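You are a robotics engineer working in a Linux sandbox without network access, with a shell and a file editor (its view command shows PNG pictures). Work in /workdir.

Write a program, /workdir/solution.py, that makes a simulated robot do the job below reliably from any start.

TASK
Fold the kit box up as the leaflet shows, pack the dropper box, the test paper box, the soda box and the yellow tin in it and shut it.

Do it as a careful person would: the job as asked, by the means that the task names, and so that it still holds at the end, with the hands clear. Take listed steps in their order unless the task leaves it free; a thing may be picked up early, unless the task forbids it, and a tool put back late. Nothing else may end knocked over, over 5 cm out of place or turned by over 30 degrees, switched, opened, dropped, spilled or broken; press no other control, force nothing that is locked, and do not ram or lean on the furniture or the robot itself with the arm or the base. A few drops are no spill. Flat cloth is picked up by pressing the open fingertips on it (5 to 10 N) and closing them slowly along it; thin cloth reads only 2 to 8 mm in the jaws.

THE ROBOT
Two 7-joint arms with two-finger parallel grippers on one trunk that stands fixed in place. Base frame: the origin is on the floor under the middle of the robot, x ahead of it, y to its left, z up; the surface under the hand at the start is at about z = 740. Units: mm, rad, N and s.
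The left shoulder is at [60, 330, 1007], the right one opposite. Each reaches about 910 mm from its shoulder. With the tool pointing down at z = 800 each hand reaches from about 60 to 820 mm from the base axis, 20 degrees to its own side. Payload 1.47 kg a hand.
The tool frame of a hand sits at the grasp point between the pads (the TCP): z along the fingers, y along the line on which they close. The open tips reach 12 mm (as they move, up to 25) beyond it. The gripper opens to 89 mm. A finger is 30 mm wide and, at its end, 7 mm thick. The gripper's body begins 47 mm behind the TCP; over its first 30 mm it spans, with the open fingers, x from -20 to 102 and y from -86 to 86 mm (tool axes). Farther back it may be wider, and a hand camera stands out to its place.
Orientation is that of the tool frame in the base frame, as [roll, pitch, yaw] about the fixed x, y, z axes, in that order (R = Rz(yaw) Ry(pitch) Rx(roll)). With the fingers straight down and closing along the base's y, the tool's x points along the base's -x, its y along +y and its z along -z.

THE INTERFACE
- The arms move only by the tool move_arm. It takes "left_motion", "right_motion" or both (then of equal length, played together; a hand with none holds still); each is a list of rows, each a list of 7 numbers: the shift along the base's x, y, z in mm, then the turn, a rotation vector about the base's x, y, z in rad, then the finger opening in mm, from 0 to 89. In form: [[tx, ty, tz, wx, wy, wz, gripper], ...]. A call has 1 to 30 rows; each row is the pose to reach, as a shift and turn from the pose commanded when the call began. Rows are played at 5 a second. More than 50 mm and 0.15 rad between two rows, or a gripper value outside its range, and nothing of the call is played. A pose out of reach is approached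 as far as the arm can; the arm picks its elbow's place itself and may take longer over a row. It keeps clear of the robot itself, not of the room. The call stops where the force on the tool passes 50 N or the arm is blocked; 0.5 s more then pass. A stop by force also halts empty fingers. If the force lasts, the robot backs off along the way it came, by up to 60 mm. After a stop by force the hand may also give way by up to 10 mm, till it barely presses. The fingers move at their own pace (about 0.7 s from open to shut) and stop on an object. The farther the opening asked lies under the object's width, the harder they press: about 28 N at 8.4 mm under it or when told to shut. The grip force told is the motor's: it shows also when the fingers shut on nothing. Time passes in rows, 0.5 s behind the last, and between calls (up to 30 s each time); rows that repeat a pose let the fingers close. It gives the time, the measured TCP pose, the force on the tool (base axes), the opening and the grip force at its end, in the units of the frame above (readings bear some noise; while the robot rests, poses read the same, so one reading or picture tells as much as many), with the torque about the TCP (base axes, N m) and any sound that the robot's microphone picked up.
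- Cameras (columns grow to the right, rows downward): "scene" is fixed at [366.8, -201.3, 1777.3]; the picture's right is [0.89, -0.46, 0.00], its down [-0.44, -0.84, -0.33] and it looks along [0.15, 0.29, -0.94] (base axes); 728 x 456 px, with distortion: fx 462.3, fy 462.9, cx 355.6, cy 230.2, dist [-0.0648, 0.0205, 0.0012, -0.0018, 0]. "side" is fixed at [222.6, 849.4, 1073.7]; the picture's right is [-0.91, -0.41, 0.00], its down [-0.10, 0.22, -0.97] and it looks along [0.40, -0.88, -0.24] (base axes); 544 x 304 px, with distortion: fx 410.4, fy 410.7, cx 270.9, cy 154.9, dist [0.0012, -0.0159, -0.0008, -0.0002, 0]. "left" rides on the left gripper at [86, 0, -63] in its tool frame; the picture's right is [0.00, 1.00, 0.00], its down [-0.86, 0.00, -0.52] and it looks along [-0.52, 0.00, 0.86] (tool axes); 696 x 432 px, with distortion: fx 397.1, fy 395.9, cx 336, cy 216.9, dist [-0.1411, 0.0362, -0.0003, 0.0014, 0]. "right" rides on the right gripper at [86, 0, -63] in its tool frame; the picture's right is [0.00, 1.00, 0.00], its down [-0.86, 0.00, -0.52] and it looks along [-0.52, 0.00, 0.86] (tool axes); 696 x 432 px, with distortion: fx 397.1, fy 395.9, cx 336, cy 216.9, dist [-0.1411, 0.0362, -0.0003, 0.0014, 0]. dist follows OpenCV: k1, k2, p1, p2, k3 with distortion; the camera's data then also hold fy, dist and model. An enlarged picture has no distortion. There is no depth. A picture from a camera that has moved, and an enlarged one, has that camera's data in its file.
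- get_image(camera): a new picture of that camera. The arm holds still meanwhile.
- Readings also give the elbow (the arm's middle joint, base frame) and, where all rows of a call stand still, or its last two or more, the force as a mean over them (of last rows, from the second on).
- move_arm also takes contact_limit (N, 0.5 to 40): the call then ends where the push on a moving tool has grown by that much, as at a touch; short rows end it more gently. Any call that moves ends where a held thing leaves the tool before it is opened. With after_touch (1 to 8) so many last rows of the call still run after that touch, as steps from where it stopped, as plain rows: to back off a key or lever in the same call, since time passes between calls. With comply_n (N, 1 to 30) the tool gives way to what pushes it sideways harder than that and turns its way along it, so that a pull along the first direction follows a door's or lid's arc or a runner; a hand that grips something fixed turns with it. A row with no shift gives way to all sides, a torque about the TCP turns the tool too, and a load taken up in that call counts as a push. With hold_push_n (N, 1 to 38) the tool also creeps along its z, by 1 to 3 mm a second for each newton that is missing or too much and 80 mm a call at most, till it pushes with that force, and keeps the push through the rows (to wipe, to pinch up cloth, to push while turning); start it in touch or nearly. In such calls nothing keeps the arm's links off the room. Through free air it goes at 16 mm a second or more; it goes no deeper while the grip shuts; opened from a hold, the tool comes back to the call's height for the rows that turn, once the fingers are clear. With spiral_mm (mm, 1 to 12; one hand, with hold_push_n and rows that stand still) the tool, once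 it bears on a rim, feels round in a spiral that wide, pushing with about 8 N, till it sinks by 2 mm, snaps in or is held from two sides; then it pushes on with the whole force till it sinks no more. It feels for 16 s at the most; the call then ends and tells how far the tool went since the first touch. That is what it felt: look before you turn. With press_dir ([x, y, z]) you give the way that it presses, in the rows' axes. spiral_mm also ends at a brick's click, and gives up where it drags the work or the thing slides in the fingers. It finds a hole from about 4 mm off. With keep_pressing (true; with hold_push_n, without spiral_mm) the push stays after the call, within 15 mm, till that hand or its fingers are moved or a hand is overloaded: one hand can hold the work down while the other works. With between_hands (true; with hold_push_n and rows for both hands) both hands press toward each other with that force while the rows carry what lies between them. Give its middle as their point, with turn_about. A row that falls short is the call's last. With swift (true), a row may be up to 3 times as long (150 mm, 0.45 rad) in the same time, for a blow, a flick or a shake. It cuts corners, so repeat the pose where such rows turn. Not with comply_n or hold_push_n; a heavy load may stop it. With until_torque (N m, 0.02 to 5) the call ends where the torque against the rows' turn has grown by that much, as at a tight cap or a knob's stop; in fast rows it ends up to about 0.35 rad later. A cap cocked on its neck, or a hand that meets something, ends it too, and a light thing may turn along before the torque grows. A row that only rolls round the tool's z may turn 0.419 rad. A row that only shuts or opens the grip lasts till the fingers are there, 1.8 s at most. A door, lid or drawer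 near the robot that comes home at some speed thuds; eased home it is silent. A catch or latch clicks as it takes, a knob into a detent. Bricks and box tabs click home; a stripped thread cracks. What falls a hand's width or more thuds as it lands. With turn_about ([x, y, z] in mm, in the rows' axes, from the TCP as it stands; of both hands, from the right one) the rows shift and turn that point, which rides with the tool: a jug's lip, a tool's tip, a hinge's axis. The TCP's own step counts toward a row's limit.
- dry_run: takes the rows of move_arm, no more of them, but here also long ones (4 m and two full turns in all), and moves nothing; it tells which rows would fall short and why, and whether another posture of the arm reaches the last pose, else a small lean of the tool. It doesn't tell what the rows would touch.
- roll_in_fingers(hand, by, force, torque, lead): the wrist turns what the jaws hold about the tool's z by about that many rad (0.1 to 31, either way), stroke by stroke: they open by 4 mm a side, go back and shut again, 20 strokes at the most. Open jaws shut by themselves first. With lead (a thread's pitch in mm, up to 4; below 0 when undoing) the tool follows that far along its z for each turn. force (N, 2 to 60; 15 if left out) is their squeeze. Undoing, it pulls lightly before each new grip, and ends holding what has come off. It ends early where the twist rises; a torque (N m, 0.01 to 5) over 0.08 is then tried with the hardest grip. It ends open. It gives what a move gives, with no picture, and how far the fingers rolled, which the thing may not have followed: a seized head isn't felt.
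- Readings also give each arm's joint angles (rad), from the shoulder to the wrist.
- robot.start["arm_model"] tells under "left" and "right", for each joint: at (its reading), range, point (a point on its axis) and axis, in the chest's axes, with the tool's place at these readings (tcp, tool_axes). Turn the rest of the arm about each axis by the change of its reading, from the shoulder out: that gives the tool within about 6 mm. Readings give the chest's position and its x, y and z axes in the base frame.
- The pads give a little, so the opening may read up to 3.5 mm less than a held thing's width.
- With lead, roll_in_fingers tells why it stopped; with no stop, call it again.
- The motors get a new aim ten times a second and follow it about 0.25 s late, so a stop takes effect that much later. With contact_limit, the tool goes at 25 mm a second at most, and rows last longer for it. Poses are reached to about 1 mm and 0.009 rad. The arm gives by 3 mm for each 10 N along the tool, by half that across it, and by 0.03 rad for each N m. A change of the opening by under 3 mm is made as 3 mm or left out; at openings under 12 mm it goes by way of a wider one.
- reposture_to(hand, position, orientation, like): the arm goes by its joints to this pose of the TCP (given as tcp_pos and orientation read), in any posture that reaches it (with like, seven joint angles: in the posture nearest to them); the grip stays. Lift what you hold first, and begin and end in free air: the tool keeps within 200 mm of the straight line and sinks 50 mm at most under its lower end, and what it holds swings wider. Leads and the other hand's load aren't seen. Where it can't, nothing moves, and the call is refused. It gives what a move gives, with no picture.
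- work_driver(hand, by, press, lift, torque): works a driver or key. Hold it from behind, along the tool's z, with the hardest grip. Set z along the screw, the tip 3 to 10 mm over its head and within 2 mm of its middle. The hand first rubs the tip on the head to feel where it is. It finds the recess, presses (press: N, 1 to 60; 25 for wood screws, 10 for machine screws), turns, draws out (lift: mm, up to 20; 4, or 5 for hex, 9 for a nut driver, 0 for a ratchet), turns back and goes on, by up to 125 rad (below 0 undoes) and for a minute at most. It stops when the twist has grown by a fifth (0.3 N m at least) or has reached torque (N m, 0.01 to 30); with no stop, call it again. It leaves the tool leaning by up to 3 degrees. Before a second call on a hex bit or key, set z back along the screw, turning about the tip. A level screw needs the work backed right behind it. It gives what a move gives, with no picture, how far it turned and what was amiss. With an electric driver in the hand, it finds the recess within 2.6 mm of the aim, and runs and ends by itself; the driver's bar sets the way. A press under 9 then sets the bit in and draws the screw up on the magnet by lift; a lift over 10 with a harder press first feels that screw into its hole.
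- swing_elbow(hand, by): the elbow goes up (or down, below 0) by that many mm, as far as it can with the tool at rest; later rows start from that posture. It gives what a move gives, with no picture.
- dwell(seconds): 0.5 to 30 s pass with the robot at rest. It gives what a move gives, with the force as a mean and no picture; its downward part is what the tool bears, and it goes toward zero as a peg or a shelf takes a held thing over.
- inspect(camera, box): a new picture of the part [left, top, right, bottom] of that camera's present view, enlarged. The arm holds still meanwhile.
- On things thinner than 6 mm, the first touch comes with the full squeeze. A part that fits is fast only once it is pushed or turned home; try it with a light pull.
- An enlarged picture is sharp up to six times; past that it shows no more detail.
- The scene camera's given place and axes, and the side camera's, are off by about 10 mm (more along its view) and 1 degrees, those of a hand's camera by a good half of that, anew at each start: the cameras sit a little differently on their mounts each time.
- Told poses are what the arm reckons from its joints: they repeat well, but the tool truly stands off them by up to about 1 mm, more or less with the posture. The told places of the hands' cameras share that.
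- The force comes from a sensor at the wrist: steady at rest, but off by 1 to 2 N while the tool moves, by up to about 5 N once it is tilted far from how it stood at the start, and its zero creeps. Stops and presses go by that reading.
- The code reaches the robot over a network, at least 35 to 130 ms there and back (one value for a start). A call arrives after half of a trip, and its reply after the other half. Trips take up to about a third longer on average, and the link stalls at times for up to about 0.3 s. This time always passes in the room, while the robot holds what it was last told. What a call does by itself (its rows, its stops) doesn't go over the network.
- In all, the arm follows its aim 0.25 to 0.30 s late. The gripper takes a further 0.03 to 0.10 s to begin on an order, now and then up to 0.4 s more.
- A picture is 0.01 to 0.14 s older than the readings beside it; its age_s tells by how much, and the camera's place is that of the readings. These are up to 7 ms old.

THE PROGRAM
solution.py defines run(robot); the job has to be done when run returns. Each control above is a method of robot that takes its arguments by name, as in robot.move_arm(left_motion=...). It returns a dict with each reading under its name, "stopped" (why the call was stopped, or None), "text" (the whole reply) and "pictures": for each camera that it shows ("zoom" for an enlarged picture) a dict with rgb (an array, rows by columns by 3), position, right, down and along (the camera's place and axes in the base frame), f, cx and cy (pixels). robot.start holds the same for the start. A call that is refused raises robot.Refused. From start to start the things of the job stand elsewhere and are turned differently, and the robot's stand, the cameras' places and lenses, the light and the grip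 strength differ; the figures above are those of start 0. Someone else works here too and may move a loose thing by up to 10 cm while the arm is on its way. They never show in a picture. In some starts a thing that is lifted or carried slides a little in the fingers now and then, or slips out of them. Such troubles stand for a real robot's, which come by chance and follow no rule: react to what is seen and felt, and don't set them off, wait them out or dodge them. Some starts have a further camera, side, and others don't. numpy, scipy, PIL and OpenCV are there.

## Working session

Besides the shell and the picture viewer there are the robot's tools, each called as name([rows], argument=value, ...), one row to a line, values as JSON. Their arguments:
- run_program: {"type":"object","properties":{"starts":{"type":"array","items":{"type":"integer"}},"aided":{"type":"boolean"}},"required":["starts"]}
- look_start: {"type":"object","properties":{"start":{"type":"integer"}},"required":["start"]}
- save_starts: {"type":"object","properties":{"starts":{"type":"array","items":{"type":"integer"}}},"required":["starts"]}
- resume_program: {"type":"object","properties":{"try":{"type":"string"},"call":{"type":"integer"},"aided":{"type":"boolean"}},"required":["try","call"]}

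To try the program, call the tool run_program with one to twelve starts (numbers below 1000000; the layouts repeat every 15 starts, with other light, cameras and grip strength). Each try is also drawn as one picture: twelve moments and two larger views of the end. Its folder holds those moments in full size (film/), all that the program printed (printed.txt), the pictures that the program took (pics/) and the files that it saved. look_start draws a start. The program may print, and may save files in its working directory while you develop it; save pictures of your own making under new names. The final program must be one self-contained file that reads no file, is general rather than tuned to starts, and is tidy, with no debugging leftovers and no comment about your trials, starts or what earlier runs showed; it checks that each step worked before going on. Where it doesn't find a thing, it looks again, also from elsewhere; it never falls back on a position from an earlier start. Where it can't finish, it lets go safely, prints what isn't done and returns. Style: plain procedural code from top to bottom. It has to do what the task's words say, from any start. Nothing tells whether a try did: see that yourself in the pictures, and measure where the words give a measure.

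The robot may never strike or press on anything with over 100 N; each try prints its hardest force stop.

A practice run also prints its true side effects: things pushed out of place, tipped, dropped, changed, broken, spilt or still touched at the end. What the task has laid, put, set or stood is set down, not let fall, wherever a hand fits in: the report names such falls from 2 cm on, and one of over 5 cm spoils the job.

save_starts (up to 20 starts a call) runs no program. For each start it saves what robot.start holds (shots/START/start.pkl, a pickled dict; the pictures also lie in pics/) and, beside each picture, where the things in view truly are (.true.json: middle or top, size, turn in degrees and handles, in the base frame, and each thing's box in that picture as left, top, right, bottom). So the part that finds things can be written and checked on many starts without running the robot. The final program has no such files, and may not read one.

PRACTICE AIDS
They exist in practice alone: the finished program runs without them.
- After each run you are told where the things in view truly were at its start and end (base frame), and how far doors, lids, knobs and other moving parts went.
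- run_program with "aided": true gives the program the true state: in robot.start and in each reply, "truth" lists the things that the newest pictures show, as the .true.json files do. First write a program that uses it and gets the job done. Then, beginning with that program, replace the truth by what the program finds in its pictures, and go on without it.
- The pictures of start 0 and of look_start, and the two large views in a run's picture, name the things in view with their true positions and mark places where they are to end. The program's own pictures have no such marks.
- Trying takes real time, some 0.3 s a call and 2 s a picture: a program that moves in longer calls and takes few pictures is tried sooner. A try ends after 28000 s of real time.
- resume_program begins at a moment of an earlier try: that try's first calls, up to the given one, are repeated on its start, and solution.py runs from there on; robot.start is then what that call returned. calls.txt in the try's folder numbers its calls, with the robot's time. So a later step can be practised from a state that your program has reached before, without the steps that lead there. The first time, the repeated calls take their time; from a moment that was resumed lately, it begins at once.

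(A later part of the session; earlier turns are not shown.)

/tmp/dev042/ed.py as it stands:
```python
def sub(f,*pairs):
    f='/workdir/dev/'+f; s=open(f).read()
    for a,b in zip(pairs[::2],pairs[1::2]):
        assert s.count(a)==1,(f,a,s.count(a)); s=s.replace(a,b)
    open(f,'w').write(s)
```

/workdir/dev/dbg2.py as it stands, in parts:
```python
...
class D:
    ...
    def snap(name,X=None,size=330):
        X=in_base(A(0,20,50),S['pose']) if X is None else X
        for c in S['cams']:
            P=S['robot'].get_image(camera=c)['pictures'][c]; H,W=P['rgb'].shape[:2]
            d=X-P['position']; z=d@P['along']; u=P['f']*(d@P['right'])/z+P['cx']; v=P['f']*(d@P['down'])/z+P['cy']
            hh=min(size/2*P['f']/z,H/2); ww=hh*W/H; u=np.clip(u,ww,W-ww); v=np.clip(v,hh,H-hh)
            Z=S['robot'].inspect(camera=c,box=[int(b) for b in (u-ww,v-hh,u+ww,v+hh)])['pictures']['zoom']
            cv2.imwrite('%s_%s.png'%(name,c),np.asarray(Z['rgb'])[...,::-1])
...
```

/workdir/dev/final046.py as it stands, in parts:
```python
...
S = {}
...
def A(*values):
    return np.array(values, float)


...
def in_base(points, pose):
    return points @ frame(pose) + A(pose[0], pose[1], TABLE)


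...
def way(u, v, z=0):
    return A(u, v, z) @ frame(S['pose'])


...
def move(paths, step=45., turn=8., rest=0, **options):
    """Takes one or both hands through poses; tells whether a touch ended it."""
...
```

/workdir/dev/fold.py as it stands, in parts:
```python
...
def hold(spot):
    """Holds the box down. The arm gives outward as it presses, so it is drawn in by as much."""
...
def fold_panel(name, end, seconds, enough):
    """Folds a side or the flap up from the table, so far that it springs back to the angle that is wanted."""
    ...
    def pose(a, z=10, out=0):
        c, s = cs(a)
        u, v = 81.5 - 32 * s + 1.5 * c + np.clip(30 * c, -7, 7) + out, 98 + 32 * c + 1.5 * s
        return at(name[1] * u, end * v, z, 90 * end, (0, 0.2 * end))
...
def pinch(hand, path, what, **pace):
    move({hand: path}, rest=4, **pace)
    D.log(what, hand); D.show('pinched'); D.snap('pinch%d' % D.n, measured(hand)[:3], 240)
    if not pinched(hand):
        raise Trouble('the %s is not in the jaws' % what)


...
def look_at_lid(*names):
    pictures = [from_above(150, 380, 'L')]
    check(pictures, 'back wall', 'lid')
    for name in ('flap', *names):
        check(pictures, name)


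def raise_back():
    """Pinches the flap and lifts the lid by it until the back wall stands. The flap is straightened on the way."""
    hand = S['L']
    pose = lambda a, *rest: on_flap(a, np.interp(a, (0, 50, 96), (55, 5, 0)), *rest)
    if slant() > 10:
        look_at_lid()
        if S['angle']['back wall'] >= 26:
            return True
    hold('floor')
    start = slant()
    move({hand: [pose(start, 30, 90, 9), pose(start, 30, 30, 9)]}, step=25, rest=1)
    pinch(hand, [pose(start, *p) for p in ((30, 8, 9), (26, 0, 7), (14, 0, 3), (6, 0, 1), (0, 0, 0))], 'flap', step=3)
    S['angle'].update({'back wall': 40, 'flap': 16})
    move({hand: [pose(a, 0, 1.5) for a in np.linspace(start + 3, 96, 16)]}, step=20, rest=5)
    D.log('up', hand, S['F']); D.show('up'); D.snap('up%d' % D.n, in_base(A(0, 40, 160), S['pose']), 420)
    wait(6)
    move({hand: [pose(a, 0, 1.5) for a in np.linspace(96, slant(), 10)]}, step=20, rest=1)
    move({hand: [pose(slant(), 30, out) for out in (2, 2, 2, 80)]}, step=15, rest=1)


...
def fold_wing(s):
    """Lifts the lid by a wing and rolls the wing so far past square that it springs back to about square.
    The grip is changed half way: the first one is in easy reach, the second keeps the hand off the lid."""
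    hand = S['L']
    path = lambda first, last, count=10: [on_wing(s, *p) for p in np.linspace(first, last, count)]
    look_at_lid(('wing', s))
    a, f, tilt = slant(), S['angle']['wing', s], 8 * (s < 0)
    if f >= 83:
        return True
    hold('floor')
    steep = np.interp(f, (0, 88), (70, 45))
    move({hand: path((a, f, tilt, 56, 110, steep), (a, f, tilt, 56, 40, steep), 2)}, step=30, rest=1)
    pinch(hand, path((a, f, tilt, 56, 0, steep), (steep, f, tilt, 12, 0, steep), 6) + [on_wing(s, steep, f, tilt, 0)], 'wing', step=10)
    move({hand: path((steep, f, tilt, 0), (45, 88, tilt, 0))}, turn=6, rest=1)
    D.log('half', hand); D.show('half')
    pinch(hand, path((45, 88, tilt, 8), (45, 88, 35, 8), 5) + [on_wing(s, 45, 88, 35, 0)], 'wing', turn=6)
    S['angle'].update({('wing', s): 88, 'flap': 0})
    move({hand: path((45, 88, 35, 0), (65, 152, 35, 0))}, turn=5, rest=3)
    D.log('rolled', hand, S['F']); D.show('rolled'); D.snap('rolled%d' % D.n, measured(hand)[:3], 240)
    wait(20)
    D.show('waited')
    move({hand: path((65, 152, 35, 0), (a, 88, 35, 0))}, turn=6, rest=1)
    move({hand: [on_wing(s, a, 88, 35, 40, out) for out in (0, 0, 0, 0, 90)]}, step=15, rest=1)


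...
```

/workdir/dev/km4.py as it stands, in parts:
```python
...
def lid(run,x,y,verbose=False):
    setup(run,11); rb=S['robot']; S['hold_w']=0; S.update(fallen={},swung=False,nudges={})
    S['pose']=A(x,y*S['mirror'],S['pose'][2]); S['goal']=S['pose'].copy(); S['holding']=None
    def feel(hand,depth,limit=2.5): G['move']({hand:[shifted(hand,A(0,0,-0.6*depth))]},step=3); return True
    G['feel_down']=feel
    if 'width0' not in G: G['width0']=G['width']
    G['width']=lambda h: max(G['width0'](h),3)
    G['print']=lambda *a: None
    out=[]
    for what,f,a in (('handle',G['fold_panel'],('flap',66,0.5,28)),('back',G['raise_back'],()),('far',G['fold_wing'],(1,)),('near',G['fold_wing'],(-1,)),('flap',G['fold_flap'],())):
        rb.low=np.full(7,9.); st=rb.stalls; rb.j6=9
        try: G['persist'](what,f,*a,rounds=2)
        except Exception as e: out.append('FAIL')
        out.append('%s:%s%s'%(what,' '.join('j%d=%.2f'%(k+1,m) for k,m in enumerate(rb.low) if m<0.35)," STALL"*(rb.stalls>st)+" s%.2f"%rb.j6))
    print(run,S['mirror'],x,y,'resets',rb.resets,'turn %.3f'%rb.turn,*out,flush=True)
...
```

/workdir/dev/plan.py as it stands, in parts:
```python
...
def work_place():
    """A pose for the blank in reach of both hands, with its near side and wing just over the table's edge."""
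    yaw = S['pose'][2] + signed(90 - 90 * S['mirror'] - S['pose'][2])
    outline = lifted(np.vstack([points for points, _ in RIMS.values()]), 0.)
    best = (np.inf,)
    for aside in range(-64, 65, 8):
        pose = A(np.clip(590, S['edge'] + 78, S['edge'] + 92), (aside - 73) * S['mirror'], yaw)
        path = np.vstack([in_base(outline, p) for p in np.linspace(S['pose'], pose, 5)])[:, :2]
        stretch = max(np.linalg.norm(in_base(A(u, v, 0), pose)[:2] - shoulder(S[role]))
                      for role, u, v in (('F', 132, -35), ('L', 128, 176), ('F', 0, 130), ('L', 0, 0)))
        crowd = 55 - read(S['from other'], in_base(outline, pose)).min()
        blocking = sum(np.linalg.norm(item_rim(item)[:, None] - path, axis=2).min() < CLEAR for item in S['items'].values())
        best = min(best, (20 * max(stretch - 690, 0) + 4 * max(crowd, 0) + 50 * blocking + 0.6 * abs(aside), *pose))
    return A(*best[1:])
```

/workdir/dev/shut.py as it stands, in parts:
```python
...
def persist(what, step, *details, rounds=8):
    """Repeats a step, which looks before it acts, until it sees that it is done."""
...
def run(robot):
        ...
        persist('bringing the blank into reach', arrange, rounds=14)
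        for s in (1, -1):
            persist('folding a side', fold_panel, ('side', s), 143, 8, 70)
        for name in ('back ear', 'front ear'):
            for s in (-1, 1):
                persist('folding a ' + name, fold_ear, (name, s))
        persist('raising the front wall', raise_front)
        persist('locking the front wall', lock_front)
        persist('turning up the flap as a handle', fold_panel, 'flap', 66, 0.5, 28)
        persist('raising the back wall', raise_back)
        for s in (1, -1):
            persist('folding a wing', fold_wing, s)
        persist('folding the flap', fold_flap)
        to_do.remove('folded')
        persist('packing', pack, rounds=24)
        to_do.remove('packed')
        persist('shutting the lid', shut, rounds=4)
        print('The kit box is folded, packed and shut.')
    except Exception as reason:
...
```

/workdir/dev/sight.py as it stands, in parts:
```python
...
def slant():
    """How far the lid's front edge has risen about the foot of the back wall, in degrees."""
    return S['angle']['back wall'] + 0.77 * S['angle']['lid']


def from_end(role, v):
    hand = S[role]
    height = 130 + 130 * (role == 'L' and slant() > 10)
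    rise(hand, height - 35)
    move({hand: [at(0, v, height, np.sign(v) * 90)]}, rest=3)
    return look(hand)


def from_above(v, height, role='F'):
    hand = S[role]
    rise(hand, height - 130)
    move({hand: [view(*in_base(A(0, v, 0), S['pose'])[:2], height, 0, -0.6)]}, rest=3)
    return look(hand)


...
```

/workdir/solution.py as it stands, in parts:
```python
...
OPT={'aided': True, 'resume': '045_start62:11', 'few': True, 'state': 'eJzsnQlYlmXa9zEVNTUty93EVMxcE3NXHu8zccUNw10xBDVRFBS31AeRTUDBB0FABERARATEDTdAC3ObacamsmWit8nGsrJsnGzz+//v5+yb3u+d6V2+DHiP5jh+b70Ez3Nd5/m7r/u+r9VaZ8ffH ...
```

View /workdir/v/out.png

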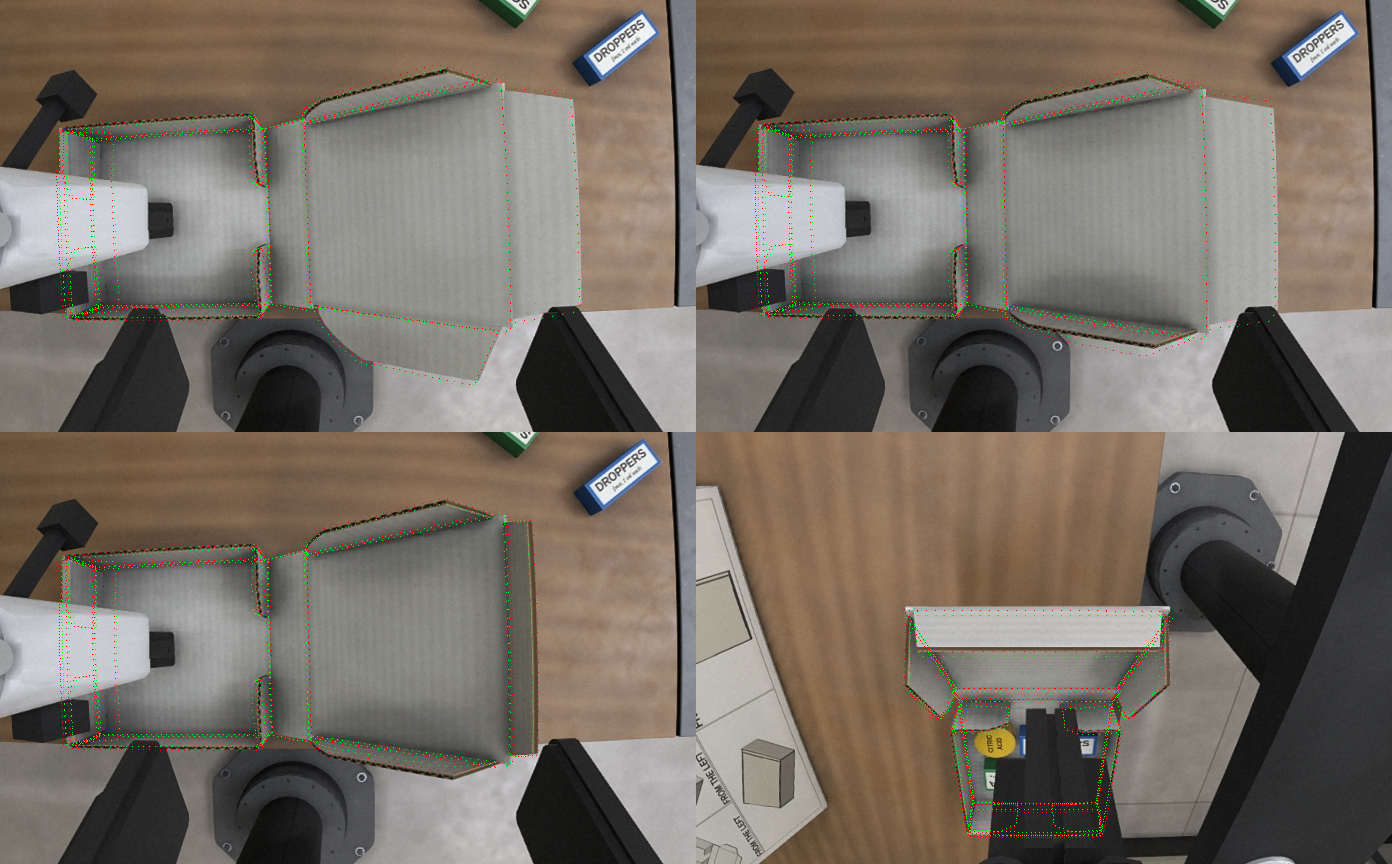

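```bash
cd /workdir/dev; python3 - <<'E'
from ed import sub
sub('fold.py',"""    pictures = [from_above(150, 380, 'L')]
""","""    pictures = [from_end('L', 270), from_above(150, 380, 'L')]
""",
"(65, 152, 35, 0))}, turn=5","(65, 150, 35, 0))}, turn=5",
"path((65, 152, 35, 0), (a,","path((65, 150, 35, 0), (a,",
"""    start = slant()
    move({hand: [pose(start, 30, 90, 9), pose(start, 30, 30, 9)]}, step=25, rest=1)
    pinch(hand, [pose(start, *p) for p in ((30, 8, 9), (26, 0, 7), (14, 0, 3), (6, 0, 1), (0, 0, 0))], 'flap', step=3)
""","""    start = max(slant(), 0)
    gap = min(30 + 2 * start, 64)
    move({hand: [pose(start, gap, 90, 9), pose(start, gap, 30, 9)]}, step=25, rest=1)
    pinch(hand, [pose(start, *p) for p in ((gap, 8, 9), (gap - 4, 0, 7), (14, 0, 3), (6, 0, 1), (0, 0, 0))], 'flap', step=3)
""")
sub('plan.py',"with its near side and wing just over","with its near side just over")
E
sed -n '/^def look_at_lid/,$p' fold.py; (python3 km4.py 045_start61 2>&1 | cut -c1-200 > /tmp/a.txt &  python3 km4.py 045_start62 2>&1 | cut -c1-200 > /tmp/b.txt; wait); cat /tmp/a.txt /tmp/b.txt
```

```text
def look_at_lid(*names):
    pictures = [from_end('L', 270), from_above(150, 380, 'L')]
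    check(pictures, 'back wall', 'lid')
    for name in ('flap', *names):
        check(pictures, name)


def raise_back():
    """Pinches the flap and lifts the lid by it until the back wall stands. The flap is straightened on the way."""
    hand = S['L']
    pose = lambda a, *rest: on_flap(a, np.interp(a, (0, 50, 96), (55, 5, 0)), *rest)
    if slant() > 10:
        look_at_lid()
        if S['angle']['back wall'] >= 26:
            return True
    hold('floor')
    start = max(slant(), 0)
    gap = min(30 + 2 * start, 64)
    move({hand: [pose(start, gap, 90, 9), pose(start, gap, 30, 9)]}, step=25, rest=1)
    pinch(hand, [pose(start, *p) for p in ((gap, 8, 9), (gap - 4, 0, 7), (14, 0, 3), (6, 0, 1), (0, 0, 0))], 'flap', step=3)
    S['angle'].update({'back wall': 40, 'flap': 16})
    move({hand: [pose(a, 0, 1.5) for a in np.linspace(start + 3, 96, 16)]}, step=20, rest=5)
    D.log('up', hand, S['F']); D.show('up'); D.snap('up%d' % D.n, in_base(A(0, 40, 160), S['pose']), 420)
    wait(6)
    move({hand: [pose(a, 0, 1.5) for a in np.linspace(96, slant(), 10)]}, step=20, rest=1)
    move({hand: [pose(slant(), 30, out) for out in (2, 2, 2, 80)]}, step=15, rest=1)


def on_wing(s, a, f, tilt, opening, out=0, steep=0):
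    """The pose that pinches a wing's upper corner, with the lid slanting by a and the wing folded by f.
    The hand is tilted off the wing's crease, and may slant more steeply than the lid."""
    wing = lambda a: A((0, *cs(a)), (s * cs(f)[0], *cs(a + 90) * cs(f)[1]))
    axis, camera_side = A(cs(tilt), s * cs(tilt + 90)) @ wing(max(a, steep))
    lean = axis[:2] / axis[2]
    x = camera_side @ lean_turn(lean)
    place = A(77 * s, 86.5, 1.5) + A(182, 34) @ wing(a) + (out - 12) * axis
    return at(*place, np.degrees(np.arctan2(x[1], x[0])), lean, opening)


def fold_wing(s):
    """Lifts the lid by a wing and rolls the wing so far past square that it springs back to about square.
    The grip is changed half way: the first one is in easy reach, the second keeps the hand off the lid."""
    hand = S['L']
    path = lambda first, last, count=10: [on_wing(s, *p) for p in np.linspace(first, last, count)]
    look_at_lid(('wing', s))
    a, f, tilt = slant(), S['angle']['wing', s], 8 * (s < 0)
    if f >= 83:
        return True
    hold('floor')
    steep = np.interp(f, (0, 88), (70, 45))
    move({hand: path((a, f, tilt, 56, 110, steep), (a, f, tilt, 56, 40, steep), 2)}, step=30, rest=1)
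    pinch(hand, path((a, f, tilt, 56, 0, steep), (steep, f, tilt, 12, 0, steep), 6) + [on_wing(s, steep, f, tilt, 0)], 'wing', step=10)
    move({hand: path((steep, f, tilt, 0), (45, 88, tilt, 0))}, turn=6, rest=1)
    D.log('half', hand); D.show('half')
    pinch(hand, path((45, 88, tilt, 8), (45, 88, 35, 8), 5) + [on_wing(s, 45, 88, 35, 0)], 'wing', turn=6)
    S['angle'].update({('wing', s): 88, 'flap': 0})
    move({hand: path((45, 88, 35, 0), (65, 150, 35, 0))}, turn=5, rest=3)
    D.log('rolled', hand, S['F']); D.show('rolled'); D.snap('rolled%d' % D.n, measured(hand)[:3], 240)
    wait(20)
    D.show('waited')
    move({hand: path((65, 150, 35, 0), (a, 88, 35, 0))}, turn=6, rest=1)
    move({hand: [on_wing(s, a, 88, 35, 40, out) for out in (0, 0, 0, 0, 90)]}, step=15, rest=1)


def fold_flap():
    """Pinches the flap and folds it in, but leaves it springy enough to hold the lid shut."""
    hand = S['L']
    look_at_lid()
    a, f = slant(), max(S['angle']['flap'], 15)
    if f >= 48:
        return True
    hold('floor')
    pinch(hand, [on_flap(a, f, 60, 80), on_flap(a, f, 60), on_flap(a, f, 0)], 'flap', step=20)
    S['angle']['flap'] = 58
    move({hand: [on_flap(*p, 0) for p in np.linspace((a, f), (a - 8, 102), 10)]}, turn=5, rest=3)
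    D.log('folded', hand, S['F']); D.show('folded'); D.snap('folded%d' % D.n, measured(hand)[:3], 240)
    wait(6)
    move({hand: [on_flap(*p, 0) for p in np.linspace((a - 8, 102), (a, 58), 6)]}, turn=6, rest=1)
    move({hand: [on_flap(a, 58, 50, out) for out in (0, 0, 0, 0, 70)]}, step=15, rest=1)
045_start61 1 455 -9 resets 1 turn 0.144 handle: s0.36 back: s0.44 far: s0.24 near:j4=0.21 j7=0.30 s0.56 flap: s0.68
045_start61 1 455 -137 resets 1 turn 0.144 handle: s0.35 back: s0.54 far: s0.39 near:j4=0.35 j7=0.09 s0.38 flap: s0.63
045_start61 1 505 -73 resets 1 turn 0.144 handle: s0.34 back: s0.55 far: s0.30 near:j7=0.23 s0.47 flap: s0.62
045_start61 1 550 -9 resets 1 turn 0.144 handle: s0.34 back: s0.59 far: s0.26 near: s0.57 flap: s0.59
045_start61 1 550 -120 resets 1 turn 0.144 handle: s0.33 back: s0.65 far: s0.38 near:j7=0.34 s0.44 flap: s0.61
045_start61 1 595 -50 resets 1 turn 0.144 handle: s0.33 back: s0.63 far: s0.33 near: s0.56 flap: s0.59
045_start61 1 595 -90 resets 1 turn 0.144 handle: s0.33 back: s0.67 far: s0.38 near: s0.54 flap: s0.61
045_start62 -1 455 -9 resets 1 turn 0.144 handle: s0.35 back: s0.37 far: s0.33 near:j4=0.22 j7=0.31 s0.56 flap: s0.68
045_start62 -1 455 -137 resets 1 turn 0.144 handle: s0.35 back: s0.46 far: s0.38 near:j7=0.10 s0.39 flap: s0.63
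045_start62 -1 505 -73 resets 1 turn 0.144 handle: s0.36 back: s0.48 far: s0.30 near:j7=0.24 s0.48 flap: s0.62
045_start62 -1 550 -9 resets 1 turn 0.144 handle: s0.37 back: s0.51 far: s0.25 near: s0.58 flap: s0.59
045_start62 -1 550 -120 resets 1 turn 0.144 handle: s0.35 back: s0.57 far: s0.37 near: s0.44 flap: s0.61
045_start62 -1 595 -50 resets 1 turn 0.144 handle: s0.36 back: s0.60 far: s0.32 near: s0.57 flap: s0.59
045_start62 -1 595 -90 resets 1 turn 0.144 handle: s0.35 back: s0.62 far: s0.37 near: s0.55 flap: s0.61
```

```bash
cd /workdir/dev; python3 - <<'E'
from ed import sub
sub('fold.py',"""            return True
    hold('floor')
    start = max""","""            return True
    if slant() <= 10 and not fold_panel('flap', 66, 0.5, 28):
        return False
    hold('floor')
    start = max""",
'''"""Pinches the flap and lifts the lid by it until the back wall stands. The flap is straightened on the way."""''',
'''"""Turns the flap up a little as a handle and lifts the lid by it until the back wall stands, straightening it on the way."""''')
sub('shut.py',"""        persist('turning up the flap as a handle', fold_panel, 'flap', 66, 0.5, 28)
        persist('raising the back wall', raise_back)
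""","""        persist('raising the back wall', raise_back, rounds=12)
""")
sub('dbg2.py',"        X=in_base(A(0,20,50),S['pose']) if X is None else X\n","        if OPT.get('nosnap') and not name.startswith(('stop','shut')): return\n        X=in_base(A(0,20,50),S['pose']) if X is None else X\n")
E
sed -i "s/('handle',G\['fold_panel'\],('flap',66,0.5,28)),//; s/rounds=2)/rounds=4)/" km4.py
python3 km4.py 045_start62 2>&1 | cut -c1-200 | head -3; python3 km2.py x 0.6 045_start61 045_start62 045_start70 045_start54 2>&1 | cut -c1-250 | tail -8; python3 build.py aided v=0 nosnap
```

```text
045_start62 -1 455 -9 resets 1 turn 0.144 back: s0.35 far: s0.33 near:j4=0.22 j7=0.31 s0.56 flap: s0.68
045_start62 -1 455 -137 resets 1 turn 0.144 back: s0.35 far: s0.38 near:j7=0.10 s0.39 flap: s0.63
045_start62 -1 505 -73 resets 1 turn 0.144 back: s0.36 far: s0.30 near:j7=0.24 s0.48 flap: s0.62
045_start61 goal [506. -73. 360.] top {'left': 1.2, 'right': 1.1} margins [1.9 1.  1.8 0.4 1.8 1.5 0.2] stalls 0 resets 3 turn 0.143 
045_start62 goal [458.  25. 180.] top {'left': 1.6, 'right': 1.1} margins [1.4 1.1 1.4 0.2 1.7 1.5 0.3] stalls 0 resets 5 turn 0.143 
045_start70 goal [590.  73. 180.] top {'left': 1.2, 'right': 1.2} margins [1.8 0.9 1.7 0.6 2.  1.3 0.2] stalls 0 resets 3 turn 0.143 
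045_start54 goal [ 554. -113.    0.] top {'left': 1.3, 'right': 2.5} margins [0.6 0.9 0.8 0.6 1.9 1.4 0.1] stalls 0 resets 3 turn 0.143 
1776 lines
```

run_program(starts=[15,18,19,20,21,24,25,26,29,42,52,38], aided=true)

```text
start 15: the program ran to its end; ended at 1218 s after 582 calls; force stops 0; side effects: none; picture: runs/050_start15/film.png
truly, at the start (base frame, mm): kit box middle [609.0, 100.0, 741.0], turned 164.0 degrees; dropper box middle [558.0, -312.0, 750.0], turned -155.0 degrees; kit box inside top [609.0, 98.0, 743.0], turned 164.0 degrees; test paper box middle [485.0, 311.0, 749.0], turned -23.0 degrees; soda box middle [737.0, -159.0, 750.0], turned 178.0 degrees; yellow tin middle [592.0, 348.0, 749.0], turned 76.0 degrees; kit box right lid wing middle [457.0, -85.0, 741.0], turned to 0.0 degrees (shut 90.0, open 0.0); kit box lid flap middle [521.0, -205.0, 741.0], turned to 0.0 degrees (shut 90.0, open 0.0); kit box lid middle [549.0, -108.0, 741.0], turned to 0.0 degrees (shut 90.0, open 0.0); kit box right back ear middle [478.0, 23.0, 741.0], turned to 0.0 degrees (shut 90.0, open 0.0); kit box left lid wing middle [640.0, -138.0, 741.0], turned to 0.0 degrees (shut 90.0, open 0.0); kit box back wall middle [579.0, -7.0, 741.0], turned to -0.0 degrees (shut 90.0, open 0.0); kit box right front ear middle [539.0, 237.0, 741.0], turned to -0.0 degrees (shut 90.0, open 0.0); kit box right side middle [508.0, 129.0, 741.0], turned to 0.0 degrees (shut 90.0, open 0.0); kit box left back ear middle [680.0, -35.0, 741.0], turned to 0.0 degrees (shut 90.0, open 0.0); kit box front wall middle [640.0, 206.0, 741.0], turned to -0.0 degrees (shut 90.0, open 0.0)
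truly, at the end (base frame, mm): kit box middle [507.0, 85.0, 741.0], turned -179.0 degrees; kit box inside top [507.0, 83.0, 743.0], turned -179.0 degrees; peg pot middle [610.0, 491.0, 760.0], turned -90.0 degrees; clothes peg middle [495.0, 506.0, 745.0], turned -70.0 degrees; silica gel tin middle [495.0, -561.0, 746.0], turned -90.0 degrees; crucible shelf middle [610.0, -561.0, 754.0], turned -20.0 degrees; kit box wall top middle [505.0, 169.0, 790.0], turned to 85.8 degrees (shut 90.0, open 0.0); small crucible middle [510.0, -641.0, 754.0], turned -90.0 degrees; kit box front wall middle [505.0, 172.0, 766.0], turned to 89.4 degrees (shut 90.0, open 0.0); kit box inner wall middle [505.0, 165.0, 766.0], turned to 93.3 degrees (shut 90.0, open 0.0); kit box lid flap middle [505.0, 160.0, 767.0], turned to 85.9 degrees (shut 90.0, open 0.0); desiccator lid middle [760.0, -571.0, 765.0], turned -90.0 degrees; small crucible middle [510.0, -711.0, 754.0], turned -90.0 degrees; desiccator bowl middle [660.0, -701.0, 770.0], turned -90.0 degrees; kit box lid middle [507.0, 78.0, 788.0], turned to 93.7 degrees (shut 90.0, open 0.0); kit box left side middle [589.0, 87.0, 766.0], turned to 89.4 degrees (shut 90.0, open 0.0)
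truly, parts that move: kit box right lid wing turns from 90 (shut) to 0 (open) degrees: 0 at the start, 0 to 147.5 on the way, 88.1 at the end; kit box lid flap turns from 90 (shut) to 0 (open) degrees: 0 at the start, -38.1 to 102 on the way, 85.9 at the end; kit box lid turns from 90 (shut) to 0 (open) degrees: 0 at the start, -1.1 to 93.7 on the way, 93.7 at the end; kit box right back ear turns from 90 (shut) to 0 (open) degrees: 0 at the start, -6.8 to 154 on the way, 89.5 at the end; kit box left lid wing turns from 90 (shut) to 0 (open) degrees: 0 at the start, 0 to 146.9 on the way, 87.7 at the end; kit box back wall turns from 90 (shut) to 0 (open) degrees: -0 at the start, -0.1 to 90.5 on the way, 87.4 at the end; kit box right front ear turns from 90 (shut) to 0 (open) degrees: -0 at the start, -6.8 to 144.6 on the way, 89.6 at the end; kit box right side turns from 90 (shut) to 0 (open) degrees: 0 at the start, -0.7 to 137.8 on the way, 89.4 at the end
   #241 stopped: stopped in row 4 (left hand): the held thing left the tool; the commanded pose is now the  l[  0.1 -68.6  43.1] F[-1.1 -0.8  4.5] r[ 0.4 35.2  9. ] F[-1.2 -1.6 26.2]
The kit box is folded, packed and shut.

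start 18: the program ran to its end; ended at 1317 s after 601 calls; force stops 0; side effects: none; picture: runs/050_start18/film.png
truly, at the start (base frame, mm): kit box middle [546.0, -1.0, 741.0], turned 17.0 degrees; dropper box middle [813.0, -287.0, 750.0], turned 89.0 degrees; kit box inside top [545.0, 0.0, 743.0], turned 17.0 degrees; test paper box middle [657.0, 230.0, 749.0], turned 116.0 degrees; soda box middle [547.0, -315.0, 750.0], turned 31.0 degrees; yellow tin middle [630.0, 339.0, 749.0], turned -72.0 degrees; kit box right lid wing middle [573.0, 236.0, 741.0], turned to 0.0 degrees (shut 90.0, open 0.0); kit box lid middle [483.0, 206.0, 741.0], turned to -0.0 degrees (shut 90.0, open 0.0); kit box right back ear middle [615.0, 135.0, 741.0], turned to 0.0 degrees (shut 90.0, open 0.0); kit box left front ear middle [477.0, -140.0, 741.0], turned to -0.0 degrees (shut 90.0, open 0.0); kit box back wall middle [514.0, 105.0, 741.0], turned to -0.0 degrees (shut 90.0, open 0.0); kit box lid flap middle [454.0, 302.0, 741.0], turned to 0.0 degrees (shut 90.0, open 0.0); kit box inner wall middle [594.0, -159.0, 741.0], turned to 0.0 degrees (shut 90.0, open 0.0); kit box wall top middle [586.0, -134.0, 741.0], turned to -0.0 degrees (shut 90.0, open 0.0); kit box front wall middle [578.0, -107.0, 741.0], turned to -0.0 degrees (shut 90.0, open 0.0); kit box left lid wing middle [391.0, 181.0, 741.0], turned to 0.0 degrees (shut 90.0, open 0.0)
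truly, at the end (base frame, mm): kit box middle [506.0, -64.0, 741.0], turned 0.0 degrees; dropper box middle [480.0, -26.0, 753.0], turned 0.0 degrees; kit box inside top [506.0, -63.0, 743.0], turned 0.0 degrees; soda box middle [540.0, -87.0, 753.0], turned 0.0 degrees; yellow tin middle [551.0, -25.0, 752.0], turned -81.0 degrees; silica gel tin middle [495.0, -511.0, 746.0], turned -90.0 degrees; crucible shelf middle [610.0, -511.0, 754.0], turned -20.0 degrees; peg pot middle [610.0, 541.0, 760.0], turned -90.0 degrees; clothes peg middle [495.0, 556.0, 745.0], turned -70.0 degrees; small crucible middle [510.0, -661.0, 754.0], turned -90.0 degrees; kit box wall top middle [505.0, -148.0, 790.0], turned to 81.7 degrees (shut 90.0, open 0.0); desiccator lid middle [760.0, -521.0, 765.0], turned -90.0 degrees; desiccator bowl middle [660.0, -651.0, 770.0], turned -90.0 degrees; kit box front wall middle [505.0, -151.0, 766.0], turned to 89.5 degrees (shut 90.0, open 0.0); kit box right front ear middle [558.0, -148.0, 766.0], turned to 89.6 degrees (shut 90.0, open 0.0); kit box inner wall middle [505.0, -144.0, 767.0], turned to 97.3 degrees (shut 90.0, open 0.0)
truly, parts that move: kit box right lid wing turns from 90 (shut) to 0 (open) degrees: 0 at the start, 0 to 147.9 on the way, 87.8 at the end; kit box lid turns from 90 (shut) to 0 (open) degrees: -0 at the start, -0.9 to 94.3 on the way, 94.3 at the end; kit box right back ear turns from 90 (shut) to 0 (open) degrees: 0 at the start, -5.1 to 151.2 on the way, 89.7 at the end; kit box left front ear turns from 90 (shut) to 0 (open) degrees: -0 at the start, -10.4 to 149 on the way, 89.6 at the end; kit box back wall turns from 90 (shut) to 0 (open) degrees: -0 at the start, -0.1 to 90.5 on the way, 87.5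 at the end; kit box lid flap turns from 90 (shut) to 0 (open) degrees: 0 at the start, -34.4 to 101.5 on the way, 85.4 at the end; kit box inner wall turns from 90 (shut) to 0 (open) degrees: 0 at the start, 0 to 110.6 on the way, 97.3 at the end; kit box wall top turns from 90 (shut) to 0 (open) degrees: -0 at the start, -0.1 to 98.4 on the way, 81.7 at the end
packing: the yellow tin is not in the jaws
The kit box is folded, packed and shut.

start 19: the program ran to its end; ended at 1340 s after 597 calls; force stops 0; side effects: none; picture: runs/050_start19/film.png
truly, at the start (base frame, mm): kit box middle [606.0, 69.0, 741.0], turned 174.0 degrees; dropper box middle [648.0, -390.0, 750.0], turned 141.0 degrees; kit box inside top [606.0, 68.0, 743.0], turned 174.0 degrees; test paper box middle [811.0, 210.0, 749.0], turned -107.0 degrees; soda box middle [786.0, -48.0, 750.0], turned 138.0 degrees; yellow tin middle [492.0, 278.0, 749.0], turned -19.0 degrees; kit box right front ear middle [513.0, 193.0, 741.0], turned to -0.0 degrees (shut 90.0, open 0.0); kit box right side middle [501.0, 81.0, 741.0], turned to 0.0 degrees (shut 90.0, open 0.0); kit box wall top middle [621.0, 207.0, 741.0], turned to -0.0 degrees (shut 90.0, open 0.0); kit box front wall middle [618.0, 180.0, 741.0], turned to -0.0 degrees (shut 90.0, open 0.0); kit box inner wall middle [624.0, 234.0, 741.0], turned to 0.0 degrees (shut 90.0, open 0.0); kit box right lid wing middle [486.0, -138.0, 741.0], turned to 0.0 degrees (shut 90.0, open 0.0); kit box right back ear middle [489.0, -28.0, 741.0], turned to 0.0 degrees (shut 90.0, open 0.0); kit box lid middle [582.0, -146.0, 741.0], turned to 0.0 degrees (shut 90.0, open 0.0); kit box back wall middle [593.0,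 -41.0, 741.0], turned to -0.0 degrees (shut 90.0, open 0.0); kit box lid flap middle [571.0, -246.0, 741.0], turned to 0.0 degrees (shut 90.0, open 0.0)
truly, at the end (base frame, mm): kit box middle [556.0, 79.0, 741.0], turned -177.0 degrees; kit box inside top [556.0, 77.0, 743.0], turned -177.0 degrees; clothes peg middle [545.0, 456.0, 745.0], turned -70.0 degrees; peg pot middle [660.0, 441.0, 760.0], turned -90.0 degrees; kit box wall top middle [551.0, 162.0, 790.0], turned to 87.5 degrees (shut 90.0, open 0.0); kit box front wall middle [551.0, 166.0, 766.0], turned to 89.4 degrees (shut 90.0, open 0.0); kit box inner wall middle [551.0, 158.0, 766.0], turned to 91.7 degrees (shut 90.0, open 0.0); kit box lid flap middle [552.0, 154.0, 765.0], turned to 85.5 degrees (shut 90.0, open 0.0); small crucible middle [560.0, -691.0, 754.0], turned -90.0 degrees; kit box lid middle [556.0, 72.0, 787.0], turned to 94.2 degrees (shut 90.0, open 0.0); desiccator lid middle [810.0, -621.0, 765.0], turned -90.0 degrees; small crucible middle [560.0, -761.0, 754.0], turned -90.0 degrees; kit box left side middle [637.0, 83.0, 766.0], turned to 89.5 degrees (shut 90.0, open 0.0); kit box right side middle [474.0, 74.0, 766.0], turned to 89.5 degrees (shut 90.0, open 0.0); kit box left lid wing middle [633.0, 78.0, 768.0], turned to 87.8 degrees (shut 90.0, open 0.0); kit box right lid wing middle [478.0, 70.0, 768.0], turned to 88.2 degrees (shut 90.0, open 0.0)
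truly, parts that move: kit box right front ear turns from 90 (shut) to 0 (open) degrees: -0 at the start, -7.7 to 147 on the way, 89.6 at the end; kit box right side turns from 90 (shut) to 0 (open) degrees: 0 at the start, 0 to 138.2 on the way, 89.5 at the end; kit box wall top turns from 90 (shut) to 0 (open) degrees: -0 at the start, -0.1 to 98 on the way, 87.5 at the end; kit box front wall turns from 90 (shut) to 0 (open) degrees: -0 at the start, -0.2 to 90.5 on the way, 89.4 at the end; kit box inner wall turns from 90 (shut) to 0 (open) degrees: 0 at the start, 0 to 108.1 on the way, 91.7 at the end; kit box right lid wing turns from 90 (shut) to 0 (open) degrees: 0 at the start, 0 to 147.7 on the way, 88.2 at the end; kit box right back ear turns from 90 (shut) to 0 (open) degrees: 0 at the start, -7.7 to 155.5 on the way, 89.6 at the end; kit box lid turns from 90 (shut) to 0 (open) degrees: 0 at the start, -0.9 to 94.2 on the way, 94.2 at the end
   #450 MISREAD [0.5 0.4 0.5] back wa=17/32 lid=17/-99
The kit box is folded, packed and shut.

start 20: the program ran to its end; ended at 1309 s after 619 calls; force stops 0; side effects: none; picture: runs/050_start20/film.png
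truly, at the start (base frame, mm): kit box middle [631.0, 114.0, 741.0], turned -177.0 degrees; dropper box middle [666.0, -342.0, 750.0], turned -174.0 degrees; kit box inside top [631.0, 112.0, 743.0], turned -177.0 degrees; test paper box middle [488.0, 331.0, 749.0], turned -132.0 degrees; soda box middle [462.0, -425.0, 750.0], turned -86.0 degrees; yellow tin middle [768.0, 315.0, 749.0], turned -132.0 degrees; kit box right side middle [525.0, 109.0, 741.0], turned to 0.0 degrees (shut 90.0, open 0.0); kit box right front ear middle [520.0, 221.0, 741.0], turned to -0.0 degrees (shut 90.0, open 0.0); kit box right back ear middle [530.0, -1.0, 741.0], turned to 0.0 degrees (shut 90.0, open 0.0); kit box right lid wing middle [545.0, -110.0, 741.0], turned to 0.0 degrees (shut 90.0, open 0.0); kit box front wall middle [625.0, 224.0, 741.0], turned to -0.0 degrees (shut 90.0, open 0.0); kit box wall top middle [624.0, 252.0, 741.0], turned to -0.0 degrees (shut 90.0, open 0.0); kit box inner wall middle [623.0, 279.0, 741.0], turned to 0.0 degrees (shut 90.0, open 0.0); kit box lid flap middle [646.0, -203.0, 741.0], turned to 0.0 degrees (shut 90.0, open 0.0); kit box back wall middle [636.0, 3.0, 741.0], turned to -0.0 degrees (shut 90.0, open 0.0); kit box lid middle [641.0, -102.0, 741.0], turned to 0.0 degrees (shut 90.0, open 0.0)
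truly, at the end (base frame, mm): kit box middle [502.0, 64.0, 741.0], turned -178.0 degrees; kit box inside top [502.0, 63.0, 743.0], turned -178.0 degrees; peg pot middle [610.0, 491.0, 760.0], turned -90.0 degrees; clothes peg middle [495.0, 506.0, 745.0], turned -70.0 degrees; silica gel tin middle [495.0, -561.0, 746.0], turned -90.0 degrees; crucible shelf middle [610.0, -561.0, 754.0], turned -20.0 degrees; small crucible middle [510.0, -641.0, 754.0], turned -90.0 degrees; kit box wall top middle [499.0, 148.0, 789.0], turned to 91.7 degrees (shut 90.0, open 0.0); kit box front wall middle [498.0, 151.0, 766.0], turned to 89.4 degrees (shut 90.0, open 0.0); desiccator lid middle [760.0, -571.0, 765.0], turned -90.0 degrees; kit box inner wall middle [499.0, 144.0, 766.0], turned to 87.4 degrees (shut 90.0, open 0.0); kit box lid flap middle [499.0, 139.0, 765.0], turned to 85.5 degrees (shut 90.0, open 0.0); small crucible middle [510.0, -711.0, 754.0], turned -90.0 degrees; desiccator bowl middle [660.0, -701.0, 770.0], turned -90.0 degrees; kit box lid middle [502.0, 57.0, 787.0], turned to 94.2 degrees (shut 90.0, open 0.0); kit box left side middle [583.0, 67.0, 766.0], turned to 89.5 degrees (shut 90.0, open 0.0)
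truly, parts that move: kit box right side turns from 90 (shut) to 0 (open) degrees: 0 at the start, -0.3 to 138.9 on the way, 89.5 at the end; kit box right front ear turns from 90 (shut) to 0 (open) degrees: -0 at the start, -9.1 to 145.2 on the way, 89.6 at the end; kit box right back ear turns from 90 (shut) to 0 (open) degrees: 0 at the start, -9.1 to 153.9 on the way, 89.4 at the end; kit box right lid wing turns from 90 (shut) to 0 (open) degrees: 0 at the start, 0 to 147.5 on the way, 87.8 at the end; kit box front wall turns from 90 (shut) to 0 (open) degrees: -0 at the start, -0.1 to 89.9 on the way, 89.4 at the end; kit box wall top turns from 90 (shut) to 0 (open) degrees: -0 at the start, -0.1 to 97.2 on the way, 91.7 at the end; kit box inner wall turns from 90 (shut) to 0 (open) degrees: 0 at the start, 0 to 109 on the way, 87.4 at the end; kit box lid flap turns from 90 (shut) to 0 (open) degrees: 0 at the start, -44.4 to 102.3 on the way, 85.5 at the end
   #257 stopped: stopped in row 3 (left hand): the held thing left the tool; the commanded pose is now the  l[  0.3 -70.   43.7] F[ 0.1 -0.4  3.1] r[-2.4 36.6  9.5] F[-0.3 -0.8 26.3]
   #492 stopped: stopped in row 3 (left hand): the held thing left the tool; the commanded pose is now the  l[ 278.  -239.5   72.4] F[-0.9 -0.  -0.8] r[ 15.3 484.1 249.8] F[0.1 0.  0.4]
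packing: stopped in row 3 (left hand): the held thing left the tool; the commanded pose is now the measured one
The kit box is folded, packed and shut.

start 21: the program ran to its end; ended at 1319 s after 608 calls; force stops 0; side effects: none; picture: runs/050_start21/film.png
truly, at the start (base frame, mm): kit box middle [619.0, 162.0, 741.0], turned 145.0 degrees; dropper box middle [557.0, -244.0, 750.0], turned -110.0 degrees; kit box inside top [618.0, 161.0, 743.0], turned 145.0 degrees; test paper box middle [541.0, 363.0, 749.0], turned -152.0 degrees; soda box middle [746.0, -143.0, 750.0], turned 113.0 degrees; yellow tin middle [727.0, 409.0, 749.0], turned -132.0 degrees; kit box lid flap middle [436.0, -96.0, 741.0], turned to 0.0 degrees (shut 90.0, open 0.0); kit box right lid wing middle [414.0, 39.0, 741.0], turned to 0.0 degrees (shut 90.0, open 0.0); kit box lid middle [494.0, -14.0, 741.0], turned to 0.0 degrees (shut 90.0, open 0.0); kit box right side middle [533.0, 224.0, 741.0], turned to 0.0 degrees (shut 90.0, open 0.0); kit box right back ear middle [469.0, 134.0, 741.0], turned to 0.0 degrees (shut 90.0, open 0.0); kit box left lid wing middle [570.0, -72.0, 741.0], turned to 0.0 degrees (shut 90.0, open 0.0); kit box back wall middle [555.0, 72.0, 741.0], turned to -0.0 degrees (shut 90.0, open 0.0); kit box right front ear middle [598.0, 315.0, 741.0], turned to -0.0 degrees (shut 90.0, open 0.0); kit box left back ear middle [642.0, 12.0, 741.0], turned to 0.0 degrees (shut 90.0, open 0.0)
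truly, at the end (base frame, mm): kit box middle [503.0, 73.0, 741.0], turned -178.0 degrees; kit box inside top [503.0, 71.0, 743.0], turned -178.0 degrees; silica gel tin middle [495.0, -461.0, 746.0], turned -90.0 degrees; crucible shelf middle [610.0, -461.0, 754.0], turned -20.0 degrees; small crucible middle [510.0, -541.0, 754.0], turned -90.0 degrees; peg pot middle [610.0, 591.0, 760.0], turned -90.0 degrees; small crucible middle [510.0, -611.0, 754.0], turned -90.0 degrees; clothes peg middle [495.0, 606.0, 745.0], turned -70.0 degrees; desiccator bowl middle [660.0, -601.0, 770.0], turned -90.0 degrees; desiccator lid middle [760.0, -471.0, 765.0], turned -90.0 degrees; kit box wall top middle [500.0, 156.0, 790.0], turned to 87.7 degrees (shut 90.0, open 0.0); kit box front wall middle [500.0, 160.0, 766.0], turned to 89.4 degrees (shut 90.0, open 0.0); kit box inner wall middle [501.0, 152.0, 766.0], turned to 91.5 degrees (shut 90.0, open 0.0); kit box lid flap middle [501.0, 148.0, 766.0], turned to 85.6 degrees (shut 90.0, open 0.0); lid stopper middle [780.0, -611.0, 754.0], turned 90.0 degrees; kit box lid middle [504.0, 66.0, 787.0], turned to 94.1 degrees (shut 90.0, open 0.0)
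truly, parts that move: kit box lid flap turns from 90 (shut) to 0 (open) degrees: 0 at the start, -36.8 to 101.8 on the way, 85.6 at the end; kit box right lid wing turns from 90 (shut) to 0 (open) degrees: 0 at the start, 0 to 146.7 on the way, 87.8 at the end; kit box lid turns from 90 (shut) to 0 (open) degrees: 0 at the start, -0.8 to 94.1 on the way, 94.1 at the end; kit box right side turns from 90 (shut) to 0 (open) degrees: 0 at the start, -0.1 to 138.3 on the way, 89.5 at the end; kit box right back ear turns from 90 (shut) to 0 (open) degrees: 0 at the start, -7.9 to 155.7 on the way, 89.6 at the end; kit box left lid wing turns from 90 (shut) to 0 (open) degrees: 0 at the start, 0 to 147.7 on the way, 88.1 at the end; kit box back wall turns from 90 (shut) to 0 (open) degrees: -0 at the start, -0.1 to 90.5 on the way, 87.5 at the end; kit box right front ear turns from 90 (shut) to 0 (open) degrees: -0 at the start, -7.9 to 146.2 on the way, 89.6 at the end
   #238 stopped: stopped in row 4 (left hand): the held thing left the tool; the commanded pose is now the  l[  0.3 -70.5  40.6] F[0.2 0.1 2.7] r[ 0.8 35.7  8.7] F[ 0.1 -0.8 27.3]
   #430 MISREAD [-0.3  0.4  0.1] back wa=12/32 lid=24/-99
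packing: the yellow tin is not in the jaws
The kit box is folded, packed and shut.

start 24: the program ran to its end; ended at 1234 s after 586 calls; force stops 0; side effects: none; picture: runs/050_start24/film.png
truly, at the start (base frame, mm): kit box middle [634.0, -110.0, 741.0], turned 23.0 degrees; dropper box middle [526.0, -351.0, 750.0], turned 16.0 degrees; kit box inside top [633.0, -108.0, 743.0], turned 23.0 degrees; test paper box middle [513.0, 282.0, 749.0], turned -94.0 degrees; soda box middle [625.0, -375.0, 750.0], turned 28.0 degrees; yellow tin middle [603.0, 304.0, 749.0], turned -110.0 degrees; kit box left front ear middle [582.0, -255.0, 741.0], turned to -0.0 degrees (shut 90.0, open 0.0); kit box left side middle [537.0, -152.0, 741.0], turned to 0.0 degrees (shut 90.0, open 0.0); kit box left lid wing middle [459.0, 53.0, 741.0], turned to 0.0 degrees (shut 90.0, open 0.0); kit box front wall middle [678.0, -211.0, 741.0], turned to -0.0 degrees (shut 90.0, open 0.0); kit box wall top middle [689.0, -237.0, 741.0], turned to -0.0 degrees (shut 90.0, open 0.0); kit box inner wall middle [700.0, -261.0, 741.0], turned to 0.0 degrees (shut 90.0, open 0.0); kit box lid flap middle [508.0, 181.0, 741.0], turned to 0.0 degrees (shut 90.0, open 0.0); kit box lid middle [548.0, 89.0, 741.0], turned to -0.0 degrees (shut 90.0, open 0.0); kit box left back ear middle [493.0, -51.0, 741.0], turned to 0.0 degrees (shut 90.0, open 0.0); silica gel tin middle [545.0, -561.0, 746.0], turned -90.0 degrees
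truly, at the end (base frame, mm): kit box middle [556.0, -130.0, 741.0], turned -1.0 degrees; dropper box middle [532.0, -93.0, 753.0], turned -2.0 degrees; kit box inside top [556.0, -129.0, 743.0], turned -1.0 degrees; test paper box middle [523.0, -150.0, 752.0], turned -1.0 degrees; yellow tin middle [601.0, -92.0, 752.0], turned -111.0 degrees; clothes peg middle [545.0, 506.0, 745.0], turned -70.0 degrees; peg pot middle [660.0, 491.0, 760.0], turned -90.0 degrees; silica gel tin middle [545.0, -561.0, 746.0], turned -90.0 degrees; kit box wall top middle [554.0, -214.0, 790.0], turned to 85.0 degrees (shut 90.0, open 0.0); kit box front wall middle [554.0, -217.0, 766.0], turned to 89.4 degrees (shut 90.0, open 0.0); kit box inner wall middle [554.0, -210.0, 766.0], turned to 94.1 degrees (shut 90.0, open 0.0); kit box left front ear middle [502.0, -213.0, 766.0], turned to 89.6 degrees (shut 90.0, open 0.0); crucible shelf middle [660.0, -561.0, 754.0], turned -20.0 degrees; kit box lid flap middle [554.0, -206.0, 765.0], turned to 85.6 degrees (shut 90.0, open 0.0); small crucible middle [560.0, -641.0, 754.0], turned -90.0 degrees; kit box lid middle [556.0, -123.0, 787.0], turned to 94.1 degrees (shut 90.0, open 0.0)
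truly, parts that move: kit box left front ear turns from 90 (shut) to 0 (open) degrees: -0 at the start, -8.9 to 146 on the way, 89.6 at the end; kit box left side turns from 90 (shut) to 0 (open) degrees: 0 at the start, 0 to 138.8 on the way, 89.5 at the end; kit box left lid wing turns from 90 (shut) to 0 (open) degrees: 0 at the start, 0 to 147.5 on the way, 88.1 at the end; kit box front wall turns from 90 (shut) to 0 (open) degrees: -0 at the start, -0.1 to 90.6 on the way, 89.4 at the end; kit box wall top turns from 90 (shut) to 0 (open) degrees: -0 at the start, -0.1 to 98.3 on the way, 85 at the end; kit box inner wall turns from 90 (shut) to 0 (open) degrees: 0 at the start, 0 to 108.8 on the way, 94.1 at the end; kit box lid flap turns from 90 (shut) to 0 (open) degrees: 0 at the start, -37.5 to 102.4 on the way, 85.6 at the end; kit box lid turns from 90 (shut) to 0 (open) degrees: -0 at the start, -0.8 to 94.1 on the way, 94.1 at the end
   #246 stopped: stopped in row 4 (right hand): the held thing left the tool; the commanded pose is now the l[-0.5 35.7 10.1] F[-1.9 -0.7 25.7] r[ -0.7 -71.3  39.5] F[ 1.1 -0.6  4. ]
The kit box is folded, packed and shut.

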